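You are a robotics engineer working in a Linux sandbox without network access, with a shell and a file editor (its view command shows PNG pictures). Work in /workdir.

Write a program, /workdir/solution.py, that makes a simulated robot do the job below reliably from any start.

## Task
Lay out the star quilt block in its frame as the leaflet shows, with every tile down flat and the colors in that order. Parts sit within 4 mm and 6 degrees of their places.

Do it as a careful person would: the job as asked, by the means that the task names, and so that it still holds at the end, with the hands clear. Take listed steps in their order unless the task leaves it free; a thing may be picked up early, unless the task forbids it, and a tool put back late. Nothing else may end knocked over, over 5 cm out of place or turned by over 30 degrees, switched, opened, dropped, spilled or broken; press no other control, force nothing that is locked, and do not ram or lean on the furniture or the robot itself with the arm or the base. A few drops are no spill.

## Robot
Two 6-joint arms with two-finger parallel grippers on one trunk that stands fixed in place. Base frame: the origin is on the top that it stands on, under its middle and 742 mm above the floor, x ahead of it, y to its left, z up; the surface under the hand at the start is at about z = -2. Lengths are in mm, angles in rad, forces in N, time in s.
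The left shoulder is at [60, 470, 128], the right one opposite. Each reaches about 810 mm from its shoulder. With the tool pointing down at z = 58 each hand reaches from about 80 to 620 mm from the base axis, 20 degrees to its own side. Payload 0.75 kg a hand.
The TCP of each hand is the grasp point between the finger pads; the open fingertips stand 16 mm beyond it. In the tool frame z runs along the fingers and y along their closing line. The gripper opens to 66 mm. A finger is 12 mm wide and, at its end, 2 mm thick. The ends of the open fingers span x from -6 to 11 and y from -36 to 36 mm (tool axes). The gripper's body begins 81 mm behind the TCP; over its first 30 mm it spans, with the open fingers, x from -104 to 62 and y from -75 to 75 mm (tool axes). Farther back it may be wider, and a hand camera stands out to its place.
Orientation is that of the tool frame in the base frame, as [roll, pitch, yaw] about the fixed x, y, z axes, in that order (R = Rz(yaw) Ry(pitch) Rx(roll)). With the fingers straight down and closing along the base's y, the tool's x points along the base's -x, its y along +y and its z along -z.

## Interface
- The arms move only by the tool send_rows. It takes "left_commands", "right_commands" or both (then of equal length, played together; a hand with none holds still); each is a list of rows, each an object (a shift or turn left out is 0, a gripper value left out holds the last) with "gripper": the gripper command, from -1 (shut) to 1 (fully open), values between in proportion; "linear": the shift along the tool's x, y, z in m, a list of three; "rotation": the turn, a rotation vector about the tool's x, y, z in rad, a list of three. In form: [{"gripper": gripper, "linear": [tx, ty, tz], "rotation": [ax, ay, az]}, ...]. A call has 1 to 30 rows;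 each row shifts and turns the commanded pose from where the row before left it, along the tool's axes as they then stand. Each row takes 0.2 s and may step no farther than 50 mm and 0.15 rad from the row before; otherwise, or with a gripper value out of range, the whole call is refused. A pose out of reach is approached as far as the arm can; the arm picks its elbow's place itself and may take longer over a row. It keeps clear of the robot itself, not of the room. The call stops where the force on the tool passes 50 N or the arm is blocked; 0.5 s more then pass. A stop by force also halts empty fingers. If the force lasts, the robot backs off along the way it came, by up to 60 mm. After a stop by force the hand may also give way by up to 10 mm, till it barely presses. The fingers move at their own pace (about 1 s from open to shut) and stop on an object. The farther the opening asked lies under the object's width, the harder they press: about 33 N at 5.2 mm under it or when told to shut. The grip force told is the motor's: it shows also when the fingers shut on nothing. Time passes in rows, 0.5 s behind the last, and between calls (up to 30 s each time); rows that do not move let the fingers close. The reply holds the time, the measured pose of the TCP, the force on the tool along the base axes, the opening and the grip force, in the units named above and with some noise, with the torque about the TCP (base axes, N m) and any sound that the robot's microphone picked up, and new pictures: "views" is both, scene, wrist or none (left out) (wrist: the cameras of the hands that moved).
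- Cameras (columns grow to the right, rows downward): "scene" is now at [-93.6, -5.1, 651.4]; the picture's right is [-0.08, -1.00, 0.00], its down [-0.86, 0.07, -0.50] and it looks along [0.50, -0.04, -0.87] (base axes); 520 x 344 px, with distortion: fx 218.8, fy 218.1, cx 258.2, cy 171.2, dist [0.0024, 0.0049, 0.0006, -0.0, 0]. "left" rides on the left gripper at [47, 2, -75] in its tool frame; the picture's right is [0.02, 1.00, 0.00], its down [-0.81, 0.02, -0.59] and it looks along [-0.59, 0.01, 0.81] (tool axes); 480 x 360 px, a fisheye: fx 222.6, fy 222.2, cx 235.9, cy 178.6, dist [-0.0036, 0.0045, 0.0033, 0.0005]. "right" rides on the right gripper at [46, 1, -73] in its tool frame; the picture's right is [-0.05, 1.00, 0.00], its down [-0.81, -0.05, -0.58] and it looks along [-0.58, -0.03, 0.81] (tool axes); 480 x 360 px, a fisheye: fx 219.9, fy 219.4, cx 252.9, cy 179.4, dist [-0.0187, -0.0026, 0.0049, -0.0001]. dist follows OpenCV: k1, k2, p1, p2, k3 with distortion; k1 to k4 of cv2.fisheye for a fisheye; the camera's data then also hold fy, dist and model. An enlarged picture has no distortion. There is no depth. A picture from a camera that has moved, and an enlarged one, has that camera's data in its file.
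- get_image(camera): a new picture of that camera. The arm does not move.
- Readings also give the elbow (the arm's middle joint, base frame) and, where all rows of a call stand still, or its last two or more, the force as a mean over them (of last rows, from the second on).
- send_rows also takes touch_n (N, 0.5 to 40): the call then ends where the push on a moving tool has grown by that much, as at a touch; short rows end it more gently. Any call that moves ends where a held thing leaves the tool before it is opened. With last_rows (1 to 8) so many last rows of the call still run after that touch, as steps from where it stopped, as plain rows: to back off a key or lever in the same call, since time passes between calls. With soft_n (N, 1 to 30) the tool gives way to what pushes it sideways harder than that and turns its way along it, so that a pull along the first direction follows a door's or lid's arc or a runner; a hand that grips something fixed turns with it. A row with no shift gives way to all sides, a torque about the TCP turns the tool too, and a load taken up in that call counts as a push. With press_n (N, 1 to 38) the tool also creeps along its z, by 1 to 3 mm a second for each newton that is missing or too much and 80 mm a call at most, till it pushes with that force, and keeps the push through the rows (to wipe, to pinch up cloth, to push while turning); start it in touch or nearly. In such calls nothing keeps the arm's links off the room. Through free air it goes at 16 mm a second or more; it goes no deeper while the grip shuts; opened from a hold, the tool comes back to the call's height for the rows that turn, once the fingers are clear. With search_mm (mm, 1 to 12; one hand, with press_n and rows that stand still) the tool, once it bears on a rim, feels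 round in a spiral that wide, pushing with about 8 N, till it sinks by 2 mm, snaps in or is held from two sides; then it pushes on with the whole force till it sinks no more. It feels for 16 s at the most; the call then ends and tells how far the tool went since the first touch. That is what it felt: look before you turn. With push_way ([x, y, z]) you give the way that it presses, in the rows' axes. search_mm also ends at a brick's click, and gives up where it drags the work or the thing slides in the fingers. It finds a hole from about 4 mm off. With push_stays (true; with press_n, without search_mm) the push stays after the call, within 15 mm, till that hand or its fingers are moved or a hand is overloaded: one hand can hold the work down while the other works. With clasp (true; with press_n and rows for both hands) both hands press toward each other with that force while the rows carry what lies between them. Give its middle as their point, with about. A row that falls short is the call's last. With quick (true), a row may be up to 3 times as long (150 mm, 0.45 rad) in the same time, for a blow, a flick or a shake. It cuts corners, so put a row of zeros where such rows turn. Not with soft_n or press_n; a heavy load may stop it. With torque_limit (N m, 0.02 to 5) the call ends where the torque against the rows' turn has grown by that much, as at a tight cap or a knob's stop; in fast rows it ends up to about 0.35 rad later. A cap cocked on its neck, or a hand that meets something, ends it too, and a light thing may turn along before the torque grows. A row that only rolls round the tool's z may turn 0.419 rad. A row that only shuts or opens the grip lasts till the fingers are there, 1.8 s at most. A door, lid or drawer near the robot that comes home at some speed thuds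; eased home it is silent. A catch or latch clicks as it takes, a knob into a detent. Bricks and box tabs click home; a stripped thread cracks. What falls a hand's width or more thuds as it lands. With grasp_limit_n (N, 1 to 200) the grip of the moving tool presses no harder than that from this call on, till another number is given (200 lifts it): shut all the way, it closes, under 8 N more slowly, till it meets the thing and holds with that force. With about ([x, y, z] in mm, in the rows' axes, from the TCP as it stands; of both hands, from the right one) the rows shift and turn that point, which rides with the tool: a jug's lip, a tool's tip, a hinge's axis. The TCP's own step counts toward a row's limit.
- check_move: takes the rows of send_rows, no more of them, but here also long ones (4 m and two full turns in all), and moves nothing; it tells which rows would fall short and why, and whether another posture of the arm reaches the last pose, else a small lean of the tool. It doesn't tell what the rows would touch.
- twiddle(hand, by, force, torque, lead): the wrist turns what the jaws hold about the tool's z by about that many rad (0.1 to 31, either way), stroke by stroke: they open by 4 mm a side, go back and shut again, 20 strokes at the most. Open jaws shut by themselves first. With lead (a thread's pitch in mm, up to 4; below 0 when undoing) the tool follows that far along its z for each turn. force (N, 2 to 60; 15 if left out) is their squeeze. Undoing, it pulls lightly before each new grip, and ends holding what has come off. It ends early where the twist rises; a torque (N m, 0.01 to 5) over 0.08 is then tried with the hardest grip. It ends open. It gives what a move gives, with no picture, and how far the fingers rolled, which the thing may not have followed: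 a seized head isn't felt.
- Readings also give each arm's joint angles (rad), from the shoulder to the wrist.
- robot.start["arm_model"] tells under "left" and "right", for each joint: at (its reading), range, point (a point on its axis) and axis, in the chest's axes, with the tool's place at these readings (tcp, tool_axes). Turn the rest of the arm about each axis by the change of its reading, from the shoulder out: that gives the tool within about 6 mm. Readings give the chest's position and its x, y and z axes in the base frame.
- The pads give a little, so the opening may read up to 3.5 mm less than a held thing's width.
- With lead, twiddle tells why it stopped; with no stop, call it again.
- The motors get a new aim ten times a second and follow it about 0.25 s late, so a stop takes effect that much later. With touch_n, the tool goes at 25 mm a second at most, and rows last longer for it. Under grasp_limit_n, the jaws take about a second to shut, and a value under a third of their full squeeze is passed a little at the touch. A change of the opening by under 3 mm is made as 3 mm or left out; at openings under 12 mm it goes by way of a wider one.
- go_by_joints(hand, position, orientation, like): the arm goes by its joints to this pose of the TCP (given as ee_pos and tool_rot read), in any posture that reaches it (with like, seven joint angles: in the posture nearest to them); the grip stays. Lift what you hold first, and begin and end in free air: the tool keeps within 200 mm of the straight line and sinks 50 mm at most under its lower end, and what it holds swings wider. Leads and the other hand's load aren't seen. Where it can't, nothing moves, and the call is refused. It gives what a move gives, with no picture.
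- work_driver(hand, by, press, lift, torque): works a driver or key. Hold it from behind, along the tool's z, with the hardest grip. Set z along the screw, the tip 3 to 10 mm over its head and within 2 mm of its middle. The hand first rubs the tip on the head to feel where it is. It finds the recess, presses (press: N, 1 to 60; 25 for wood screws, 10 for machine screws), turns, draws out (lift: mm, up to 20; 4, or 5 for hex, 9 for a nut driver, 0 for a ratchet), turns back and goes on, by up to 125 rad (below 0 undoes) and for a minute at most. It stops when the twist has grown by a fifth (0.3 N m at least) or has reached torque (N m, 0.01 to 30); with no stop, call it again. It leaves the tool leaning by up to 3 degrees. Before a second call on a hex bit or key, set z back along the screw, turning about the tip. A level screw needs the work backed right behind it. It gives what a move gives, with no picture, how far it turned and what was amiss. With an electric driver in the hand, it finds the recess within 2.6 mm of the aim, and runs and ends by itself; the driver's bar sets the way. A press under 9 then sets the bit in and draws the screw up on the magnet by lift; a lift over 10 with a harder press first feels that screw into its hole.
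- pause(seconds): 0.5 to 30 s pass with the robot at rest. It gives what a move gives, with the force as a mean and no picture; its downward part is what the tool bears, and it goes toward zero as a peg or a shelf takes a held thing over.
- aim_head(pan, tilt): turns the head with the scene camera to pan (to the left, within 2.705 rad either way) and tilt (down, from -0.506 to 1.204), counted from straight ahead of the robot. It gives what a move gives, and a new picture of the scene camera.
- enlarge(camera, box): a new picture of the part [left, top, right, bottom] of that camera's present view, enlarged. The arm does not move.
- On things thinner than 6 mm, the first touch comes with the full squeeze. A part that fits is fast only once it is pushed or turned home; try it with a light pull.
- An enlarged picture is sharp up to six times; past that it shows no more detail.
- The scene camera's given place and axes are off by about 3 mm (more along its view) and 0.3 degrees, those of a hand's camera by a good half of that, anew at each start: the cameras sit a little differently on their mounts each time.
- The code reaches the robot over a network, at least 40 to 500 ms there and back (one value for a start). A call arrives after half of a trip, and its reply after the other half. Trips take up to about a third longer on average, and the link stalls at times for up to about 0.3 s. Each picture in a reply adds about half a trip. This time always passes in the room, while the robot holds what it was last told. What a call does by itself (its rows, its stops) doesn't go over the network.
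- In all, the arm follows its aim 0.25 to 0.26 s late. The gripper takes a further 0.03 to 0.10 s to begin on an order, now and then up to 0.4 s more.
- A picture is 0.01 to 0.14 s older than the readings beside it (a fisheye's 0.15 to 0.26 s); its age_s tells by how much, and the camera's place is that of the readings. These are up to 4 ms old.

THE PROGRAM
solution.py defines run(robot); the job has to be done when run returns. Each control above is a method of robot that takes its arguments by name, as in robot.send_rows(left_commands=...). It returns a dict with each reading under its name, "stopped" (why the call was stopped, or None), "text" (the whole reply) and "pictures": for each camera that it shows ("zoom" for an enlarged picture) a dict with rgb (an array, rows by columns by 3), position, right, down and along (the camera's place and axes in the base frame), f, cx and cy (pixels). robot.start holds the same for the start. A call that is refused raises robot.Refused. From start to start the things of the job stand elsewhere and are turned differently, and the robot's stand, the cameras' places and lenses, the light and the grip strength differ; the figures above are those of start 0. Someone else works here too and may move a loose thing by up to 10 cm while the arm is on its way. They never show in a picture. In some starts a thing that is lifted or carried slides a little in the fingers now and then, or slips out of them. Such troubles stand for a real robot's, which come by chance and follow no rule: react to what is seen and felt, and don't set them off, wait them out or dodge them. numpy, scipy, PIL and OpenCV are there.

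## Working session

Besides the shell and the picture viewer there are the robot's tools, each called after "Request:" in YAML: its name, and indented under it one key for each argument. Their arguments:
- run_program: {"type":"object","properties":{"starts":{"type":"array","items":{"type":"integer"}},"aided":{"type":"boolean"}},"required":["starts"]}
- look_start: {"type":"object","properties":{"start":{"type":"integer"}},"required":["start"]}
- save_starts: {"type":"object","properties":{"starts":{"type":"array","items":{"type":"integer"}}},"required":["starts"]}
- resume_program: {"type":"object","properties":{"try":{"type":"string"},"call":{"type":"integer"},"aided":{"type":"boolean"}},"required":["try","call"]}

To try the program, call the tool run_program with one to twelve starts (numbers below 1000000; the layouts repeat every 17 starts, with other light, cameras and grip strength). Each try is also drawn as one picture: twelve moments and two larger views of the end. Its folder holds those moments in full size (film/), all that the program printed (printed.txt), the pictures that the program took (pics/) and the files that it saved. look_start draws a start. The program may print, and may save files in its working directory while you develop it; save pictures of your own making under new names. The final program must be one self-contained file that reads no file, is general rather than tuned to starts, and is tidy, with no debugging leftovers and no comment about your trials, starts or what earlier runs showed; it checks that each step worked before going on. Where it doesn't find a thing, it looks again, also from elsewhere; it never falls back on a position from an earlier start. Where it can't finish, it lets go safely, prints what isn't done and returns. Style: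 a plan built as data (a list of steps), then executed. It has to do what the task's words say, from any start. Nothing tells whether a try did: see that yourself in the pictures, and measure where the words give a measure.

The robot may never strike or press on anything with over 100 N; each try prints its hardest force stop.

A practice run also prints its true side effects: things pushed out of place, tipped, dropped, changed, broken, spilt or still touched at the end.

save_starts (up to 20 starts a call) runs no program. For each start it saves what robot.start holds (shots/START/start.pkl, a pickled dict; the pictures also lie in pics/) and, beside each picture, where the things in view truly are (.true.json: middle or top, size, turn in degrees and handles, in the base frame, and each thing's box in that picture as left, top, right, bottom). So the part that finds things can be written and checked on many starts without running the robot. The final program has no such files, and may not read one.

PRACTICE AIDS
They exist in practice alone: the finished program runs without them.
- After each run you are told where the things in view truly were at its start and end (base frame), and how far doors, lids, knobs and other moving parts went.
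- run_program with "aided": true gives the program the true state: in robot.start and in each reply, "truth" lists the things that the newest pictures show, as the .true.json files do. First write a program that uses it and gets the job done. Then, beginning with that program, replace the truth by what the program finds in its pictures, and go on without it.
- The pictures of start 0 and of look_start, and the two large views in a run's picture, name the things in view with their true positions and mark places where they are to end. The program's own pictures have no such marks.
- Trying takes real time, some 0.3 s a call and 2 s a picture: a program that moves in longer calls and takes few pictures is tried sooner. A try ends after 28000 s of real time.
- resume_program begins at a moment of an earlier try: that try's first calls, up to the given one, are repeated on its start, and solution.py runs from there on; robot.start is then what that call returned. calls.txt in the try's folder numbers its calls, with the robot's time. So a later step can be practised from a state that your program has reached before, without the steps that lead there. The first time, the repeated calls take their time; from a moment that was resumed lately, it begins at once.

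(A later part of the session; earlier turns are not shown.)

Request:
run_program:
  starts: [0]
  aided: true

```text
start 0: the program ran to its end; ended at 4 s after 11 calls; force stops 0; side effects: none; picture: runs/003_start0/film.png
truly, at the start (base frame, mm): diamond tile middle [378.0, -192.0, 19.0], turned -8.0 degrees; diamond tile middle [181.0, 148.0, 19.0], turned -175.0 degrees; diamond tile middle [380.0, 175.0, 19.0], turned 104.0 degrees; diamond tile middle [87.0, -215.0, 10.0], turned -50.0 degrees; diamond tile middle [447.0, -250.0, 19.0], turned -116.0 degrees; diamond tile middle [431.0, 171.0, 19.0], turned -119.0 degrees; diamond tile middle [305.0, 181.0, 19.0], turned -84.0 degrees; diamond tile middle [286.0, -247.0, 19.0], turned 171.0 degrees; triangle tile middle [311.0, 300.0, 19.0], turned -79.0 degrees; triangle tile middle [272.0, 431.0, 10.0], turned 5.0 degrees; triangle tile middle [297.0, -333.0, 19.0], turned 109.0 degrees; triangle tile middle [361.0, -341.0, 19.0], turned -77.0 degrees; square tile middle [105.0, 254.0, 10.0], turned 171.0 degrees; square tile middle [432.0, 307.0, 19.0], turned 47.0 degrees; square tile middle [206.0, -468.0, 10.0], turned -14.0 degrees; square tile middle [507.0, -401.0, 16.0], turned -53.0 degrees
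truly, at the end (base frame, mm): diamond tile middle [378.0, -192.0, 19.0], turned -8.0 degrees; diamond tile middle [181.0, 148.0, 19.0], turned -175.0 degrees; diamond tile middle [380.0, 175.0, 19.0], turned 104.0 degrees; diamond tile middle [87.0, -215.0, 10.0], turned -50.0 degrees; diamond tile middle [447.0, -250.0, 19.0], turned -116.0 degrees; diamond tile middle [431.0, 171.0, 19.0], turned -119.0 degrees; diamond tile middle [305.0, 181.0, 19.0], turned -84.0 degrees; diamond tile middle [286.0, -247.0, 19.0], turned 171.0 degrees; triangle tile middle [311.0, 300.0, 19.0], turned -79.0 degrees; triangle tile middle [272.0, 431.0, 10.0], turned 5.0 degrees; triangle tile middle [297.0, -333.0, 19.0], turned 109.0 degrees; triangle tile middle [361.0, -341.0, 19.0], turned -77.0 degrees; square tile middle [105.0, 254.0, 10.0], turned 171.0 degrees; square tile middle [432.0, 307.0, 19.0], turned 47.0 degrees; square tile middle [206.0, -468.0, 10.0], turned -14.0 degrees; square tile middle [507.0, -401.0, 16.0], turned -53.0 degrees
0038]), 'down': array([0.8216, 0.0127, 0.5701]), 'along': array([ 0.5701,  0.0042, -0.8217]), 'f': 111.9, 'cx': 239.8, 'cy': 239.8, 'age_s': 0.226, 'rgb': (480, 480, 3)}
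dict_keys(['stopped', 'text', '0.50 times; it has an f, cx and cy of its own', 'truth', 'pictures'])
[{'name': 'diamond tile', 'centre': [378.0, -192.0, 19.0], 'size': [103.0, 42.0, 23.0], 'yaw': -8.0, 'tilt': 0, 'foot_top_z': [8.0, 30.0]}, {'name': 'diamond tile', 'centre': [181.0, 148.0, 19.0], 'size': [103.0, 42.0, 23.0], 'yaw': -175.0, 'tilt': 0, 'foot_top_z': [8.0, 30.0]}, {'name': 'diamond tile', 'centre': [380.0, 175.0, 19.0], 'size': [103.0, 42.0, 23.0], 'yaw': 104.0, 'tilt': 0, 'foot_top_z': [8.0, 30.0]}, {'name': 'diamond tile', 'centre': [87.0, -215.0, 10.0], 'size': [103.0, 42.0, 23.0], 'yaw': -50.0, 'tilt': 0, 'foot_top_z': [-2.0, 21.0]}, {'name': 'diamond tile', 'centre': [447.0, -250.0, 19.0], 'size': [103.0, 42.0, 23.0], 'yaw': -116.0, 'tilt': 0, 'foot_top_z': [8.0, 30.0]}, {'name': 'diamond tile', 'centre': [431.0, 171.0, 19.0], 'size': [103.0, 42.0, 23.0], 'yaw': -119.0, 'tilt': 0, 'foot_top_z': [8.0, 30.0]}, {'name': 'diamond tile', 'centre': [305.0, 181.0, 19.0], 'size': [103.0, 42.0, 23.0], 'yaw': -84.0, 'tilt': 0, 'foot_top_z': [8.0, 30.0]}, {'name': 'diamond tile', 'centre': [286.0, -247.0, 19.0], 'size': [103.0, 42.0, 23.0], 'yaw': 171.0, 'tilt': 0, 'foot_top_z': [8.0, 30.0]}, {'name': 'triangle tile', 'centre': [311.0, 300.0, 19.0], 'size': [78.0, 39.0, 23.0], 'yaw': -79.0, 'tilt': 0, 'foot_top_z': [8.0, 30.0]}, {'name': 'triangle tile', 'centre': [272.0, 431.0, 10.0], 'size': [78.0, 39.0, 23.0], 'yaw': 5.0, 'tilt': 0, 'foot_top_z': [-2.0, 21.0]}, {'name': 'triangle tile', 'centre': [297.0, -333.0, 19.0], 'size': [78.0, 39.0, 23.0], 'yaw': 109.0, 'tilt': 0, 'foot_top_z': [8.0, 30.0]}, {'name': 'triangle tile', 'centre': [361.0, -341.0, 19.0], 'size': [78.0, 39.0, 23.0], 'yaw': -77.0, 'tilt': 0, 'foot_top_z': [8.0, 30.0]}, {'name': 'square tile',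 'centre': [105.0, 254.0, 10.0], 'size': [56.0, 56.0, 23.0], 'yaw': 171.0, 'tilt': 0, 'foot_top_z': [-2.0, 21.0]}, {'name': 'square tile', 'centre': [432.0, 307.0, 19.0], 'size': [56.0, 56.0, 23.0], 'yaw': 47.0, 'tilt': 0, 'foot_top_z': [8.0, 30.0]}, {'name': 'square tile', 'centre': [206.0, -468.0, 10.0], 'size': [56.0, 56.0, 23.0], 'yaw': -14.0, 'tilt': 0, 'foot_top_z': [-2.0, 21.0]}, {'name': 'square tile', 'centre': [507.0, -401.0, 16.0], 'size': [56.0, 56.0, 23.0], 'yaw': -53.0, 'tilt': 10, 'foot_top_z': [-2.0, 34.0]}]
```

```bash
cd /workdir/runs/003_start0; ls -R . | head -60; cat calls.txt; grep -v "diamond tile" printed.txt | cut -c1-600
```

```text
.:
calls.txt
film
film.png
log.pkl
pics
printed.txt
solution.py

./film:
00_0s.png
01_0s.png
02_2s.png
03_2s.png
04_2s.png
05_2s.png
06_3s.png
07_3s.png
08_3s.png
09_3s.png
10_4s.png
11_4s.png

./pics:
000_left.json
000_left.png
000_right.json
000_right.png
000_scene.json
000_scene.png
001_left.json
001_left.png
001_right.json
001_right.png
001_scene.json
001_scene.png
002_scene.json
002_scene.png
003_zoom.json
003_zoom.png
004_zoom.json
004_zoom.png
005_zoom.json
005_zoom.png
006_zoom.json
006_zoom.png
007_zoom.json
007_zoom.png
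008_zoom.json
008_zoom.png
009_zoom.json
009_zoom.png
010_zoom.json
010_zoom.png
011_zoom.json
011_zoom.png
1 2.2 s send_rows
2 3.5 s aim_head
3 3.5 s enlarge
4 3.6 s enlarge
5 3.8 s enlarge
6 3.9 s enlarge
7 4.0 s enlarge
8 4.1 s enlarge
9 4.2 s enlarge
10 4.3 s enlarge
11 4.4 s enlarge
clock: 2.2
left_ee_pos: [329.8, 451.0, 281.3]
left_tool_rot: [-3.142, -0.024, 3.14]
left_ft_force: [2.2, -0.1, -0.5]
left_ft_torque: [-0.09, -0.08, 0.07]
left_opening: 65.9
left_grasp_force: 0.1
left_joint angles: [0.07, -0.264, 0.0, 1.674, 0.002, 1.756, 0.066]
left_elbow: [39.1, 471.2, 433.0]
right_ee_pos: [325.2, -457.8, 279.6]
right_tool_rot: [-3.14, -0.035, -3.136]
right_ft_force: [-0.2, 0.7, -3.8]
right_ft_torque: [0.05, -0.06, -0.07]
right_opening: 65.9
right_grasp_force: 0.1
right_joint angles: [0.047, -0.274, 0.0, 1.689, -0.002, 1.761, 0.04]
right_elbow: [36.1, -471.0, 433.0]
left joints allow a turn about the tool's z of: [2.967, -2.967]
right joints allow a turn about the tool's z of: [2.967, -2.967]
chest position: [0.1, 0.1, 128.0]
chest axes: [[1.0, 0.0, 0.0], [0.0, 1.0, 0.0], [0.0, 0.0, 1.0]]
head pan, tilt: [-0.077, 1.049]
clock: 3.5
left_ee_pos: [329.7, 451.1, 281.3]
left_tool_rot: [3.141, -0.024, 3.137]
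left_ft_force: [2.0, -0.3, -2.0]
left_ft_torque: [-0.01, -0.06, 0.07]
left_opening: 65.9
left_grasp_force: 0.0
left_joint angles: [0.068, -0.264, 0.0, 1.674, 0.002, 1.758, 0.063]
left_elbow: [39.1, 471.2, 433.0]
right_ee_pos: [325.1, -458.0, 279.9]
right_tool_rot: [-3.14, -0.035, -3.135]
right_ft_force: [0.0, 1.0, -3.5]
right_ft_torque: [0.0, -0.07, -0.04]
right_opening: 65.9
right_grasp_force: 0.1
right_joint angles: [0.045, -0.274, 0.0, 1.689, -0.002, 1.763, 0.037]
right_elbow: [36.1, -471.0, 433.0]
chest position: [0.1, 0.1, 128.0]
chest axes: [[1.0, 0.0, 0.0], [0.0, 1.0, 0.0], [0.0, 0.0, 1.0]]
head pan, tilt: [0.002, 0.901]
2.47 times; it has an f, cx and cy of its own {'position': array([-8.45e+01,  1.00e-01,  6.62e+02]), 'right': array([ 0.0016, -1.    ,  0.    ]), 'down': array([-0.7841, -0.0013, -0.6206]), 'along': array([ 0.6206,  0.001 , -0.7841]), 'f': 540.4, 'cx': 260.4, 'cy': 307.5, 'age_s': 0.093, 'rgb': (347, 520, 3)} 0.46494388580322266
4.32 times; it has an f, cx and cy of its own {'position': array([-8.45e+01,  1.00e-01,  6.62e+02]), 'right': array([ 0.0017, -1.    ,  0.    ]), 'down': array([-0.7841, -0.0013, -0.6206]), 'along': array([ 0.6206,  0.001 , -0.7841]), 'f': 945.0, 'cx': 204.7, 'cy': 325.8, 'age_s': 0.093, 'rgb': (347, 520, 3)} 0.37537550926208496
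4.02 times; it has an f, cx and cy of its own {'position': array([-8.45e+01,  1.00e-01,  6.62e+02]), 'right': array([ 0.0017, -1.    ,  0.    ]), 'down': array([-0.7841, -0.0013, -0.6206]), 'along': array([ 0.6206,  0.001 , -0.7841]), 'f': 879.8, 'cx': 260.7, 'cy': 93.6, 'age_s': 0.103, 'rgb': (347, 520, 3)} 0.38726305961608887
5.77 times; it has an f, cx and cy of its own {'position': array([-8.45e+01,  1.00e-01,  6.62e+02]), 'right': array([ 0.0017, -1.    ,  0.    ]), 'down': array([-0.7841, -0.0013, -0.6206]), 'along': array([ 0.6206,  0.001 , -0.7841]), 'f': 1262.1, 'cx': 261.0, 'cy': 58.7, 'age_s': 0.103, 'rgb': (347, 520, 3)} 0.4809904098510742
4.02 times; it has an f, cx and cy of its own {'position': array([-8.45e+01,  1.00e-01,  6.62e+02]), 'right': array([ 0.0017, -1.    ,  0.    ]), 'down': array([-0.7841, -0.0013, -0.6206]), 'along': array([ 0.6206,  0.001 , -0.7841]), 'f': 879.8, 'cx': 489.8, 'cy': 93.6, 'age_s': 0.103, 'rgb': (347, 520, 3)} 0.4294240474700928
4.02 times; it has an f, cx and cy of its own {'position': array([-8.45e+01,  1.00e-01,  6.62e+02]), 'right': array([ 0.0017, -1.    ,  0.    ]), 'down': array([-0.7841, -0.0013, -0.6206]), 'along': array([ 0.6206,  0.001 , -0.7841]), 'f': 879.8, 'cx': -56.6, 'cy': 93.6, 'age_s': 0.079, 'rgb': (347, 520, 3)} 0.47962188720703125
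1.92 times; it has an f, cx and cy of its own {'position': array([-8.45e+01,  1.00e-01,  6.62e+02]), 'right': array([ 0.0017, -1.    ,  0.    ]), 'down': array([-0.7841, -0.0013, -0.6206]), 'along': array([ 0.6206,  0.001 , -0.7841]), 'f': 420.5, 'cx': 109.0, 'cy': 135.4, 'age_s': 0.089, 'rgb': (347, 520, 3)} 0.4000282287597656
1.34 times; it has an f, cx and cy of its own {'position': array([284.6, 454.1, 357.8]), 'right': array([-0.0128,  0.9999, -0.0038]), 'down': array([0.8216, 0.0127, 0.5701]), 'along': array([ 0.5701,  0.0042, -0.8217]), 'f': 298.6, 'cx': 229.1, 'cy': 419.5, 'age_s': 0.226, 'rgb': (480, 480, 3)}
0.50 times; it has an f, cx and cy of its own {'position': array([284.6, 454.1, 357.8]), 'right': array([-0.0128,  0.9999, -0.0038]), 'down': array([0.8216, 0.0127, 0.5701]), 'along': array([ 0.5701,  0.0042, -0.8217]), 'f': 111.9, 'cx': 239.8, 'cy': 239.8, 'age_s': 0.226, 'rgb': (480, 480, 3)}
dict_keys(['stopped', 'text', '0.50 times; it has an f, cx and cy of its own', 'truth', 'pictures'])
```

```bash
cd /workdir; cat > mont.py <<'EOF'
import sys,cv2,numpy as np
def mont(ims,cols,out,scale=1.0,labels=None):
    ims=[cv2.resize(i,None,fx=scale,fy=scale,interpolation=cv2.INTER_CUBIC if scale>1 else cv2.INTER_AREA) for i in ims]
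    h=max(i.shape[0] for i in ims); w=max(i.shape[1] for i in ims)
    rows=(len(ims)+cols-1)//cols
    M=np.zeros((rows*h,cols*w,3),np.uint8)
    for k,i in enumerate(ims):
        i=np.ascontiguousarray(i)
        if labels: cv2.putText(i,str(labels[k]),(3,14),0,0.5,(0,255,255),1)
        M[k//cols*h:k//cols*h+i.shape[0],k%cols*w:k%cols*w+i.shape[1]]=i
    cv2.imwrite(out,M)
if __name__=='__main__':
    cols=int(sys.argv[1]); sc=float(sys.argv[2])
    mont([cv2.imread(f) for f in sys.argv[3:]],cols,'/workdir/tmp/v.png',sc,[f.split('/')[-1][:-4] for f in sys.argv[3:]])
EOF
python3 mont.py 2 1.7 runs/003_start0/pics/00{3,4,6,8}_zoom.png
```

```text
(no output)
```

View /workdir/tmp/v.png

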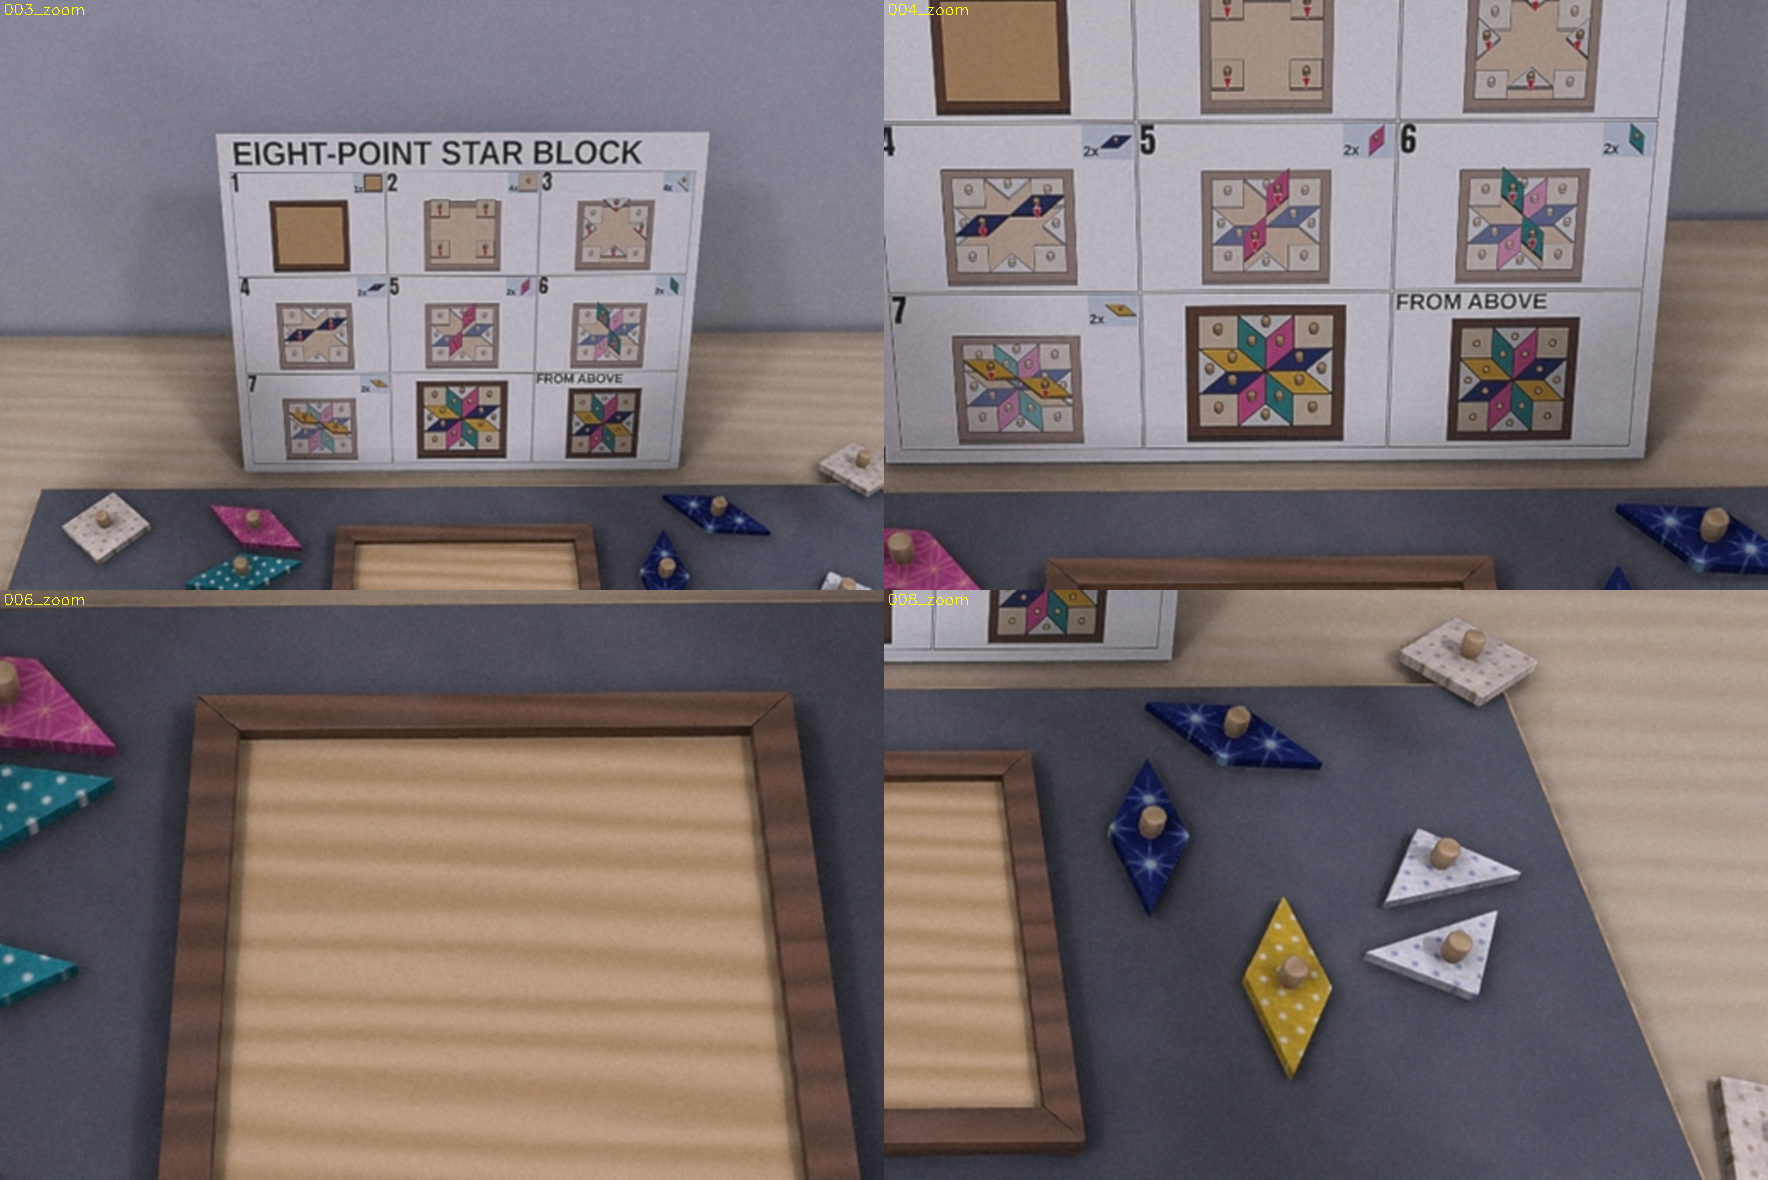

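View /workdir/runs/003_start0/film.png

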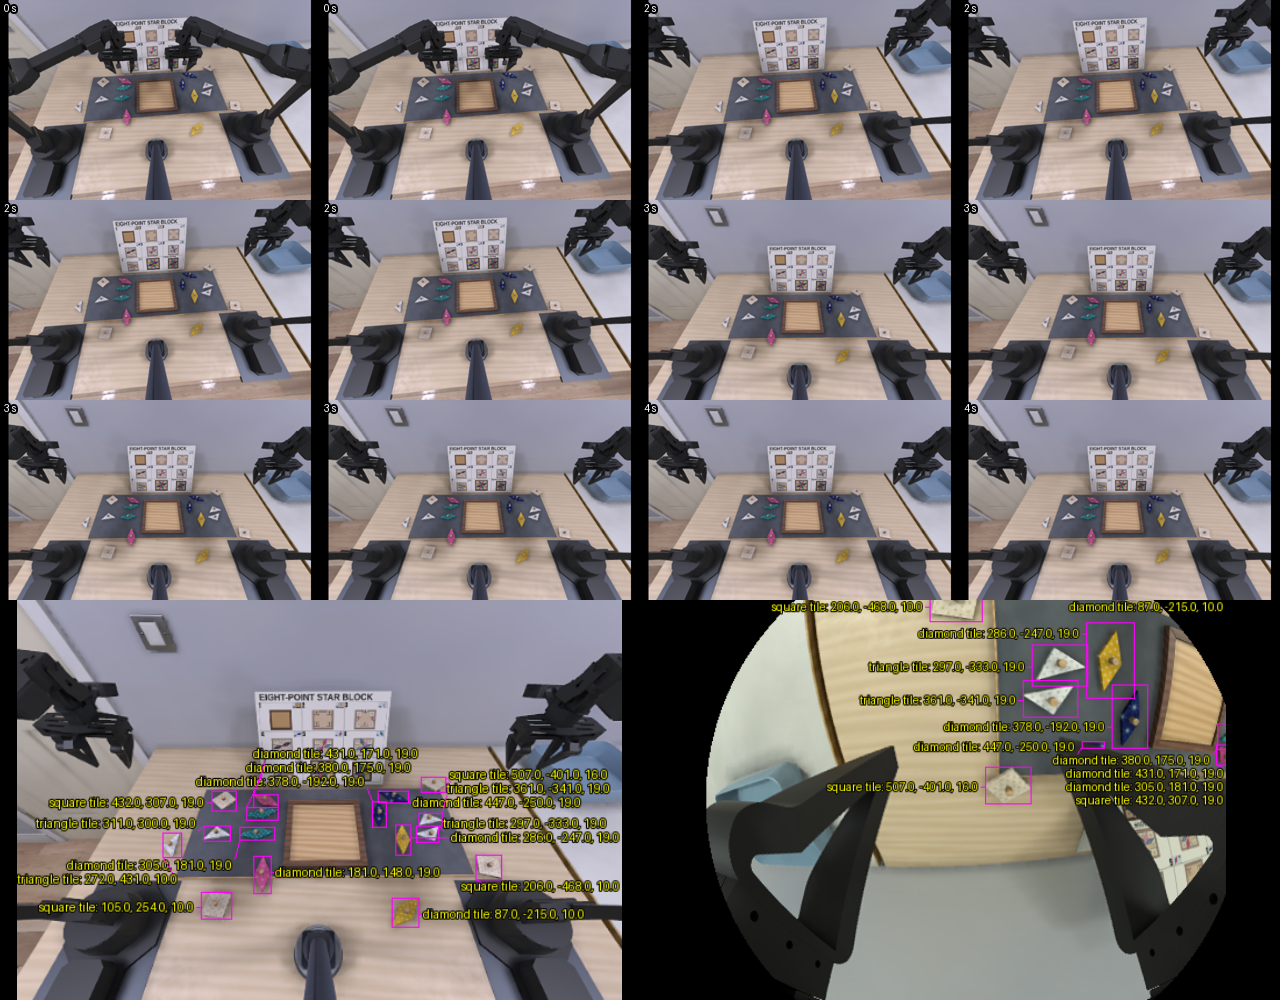

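```bash
cd /workdir; cat > solution.py <<'EOF'
import numpy as np, pickle, time
from scipy.spatial.transform import Rotation as Rot
def run(robot):
    r=robot.start
    c=robot.check_move(left_commands=[{"linear":[0,0,0]}])
    print(c)
    cmd={}
    for h,s in (('left',1),('right',-1)):
        d=np.array([330,470*s,280])-r[h+'_ee_pos']
        d=d*[-1,1,-1]/1000/14
        cmd[h+'_commands']=[{"linear":list(d)}]*14
    r=robot.send_rows(**cmd)
    r=robot.aim_head(pan=0,tilt=0.95)
    for j in range(6):
        for i in range(5):
            u=60+i*78; v=46+j*48
            robot.enlarge(camera='scene',box=[u,v,u+87,v+58])
    print('ok')
EOF
```

```text
(no output)
```

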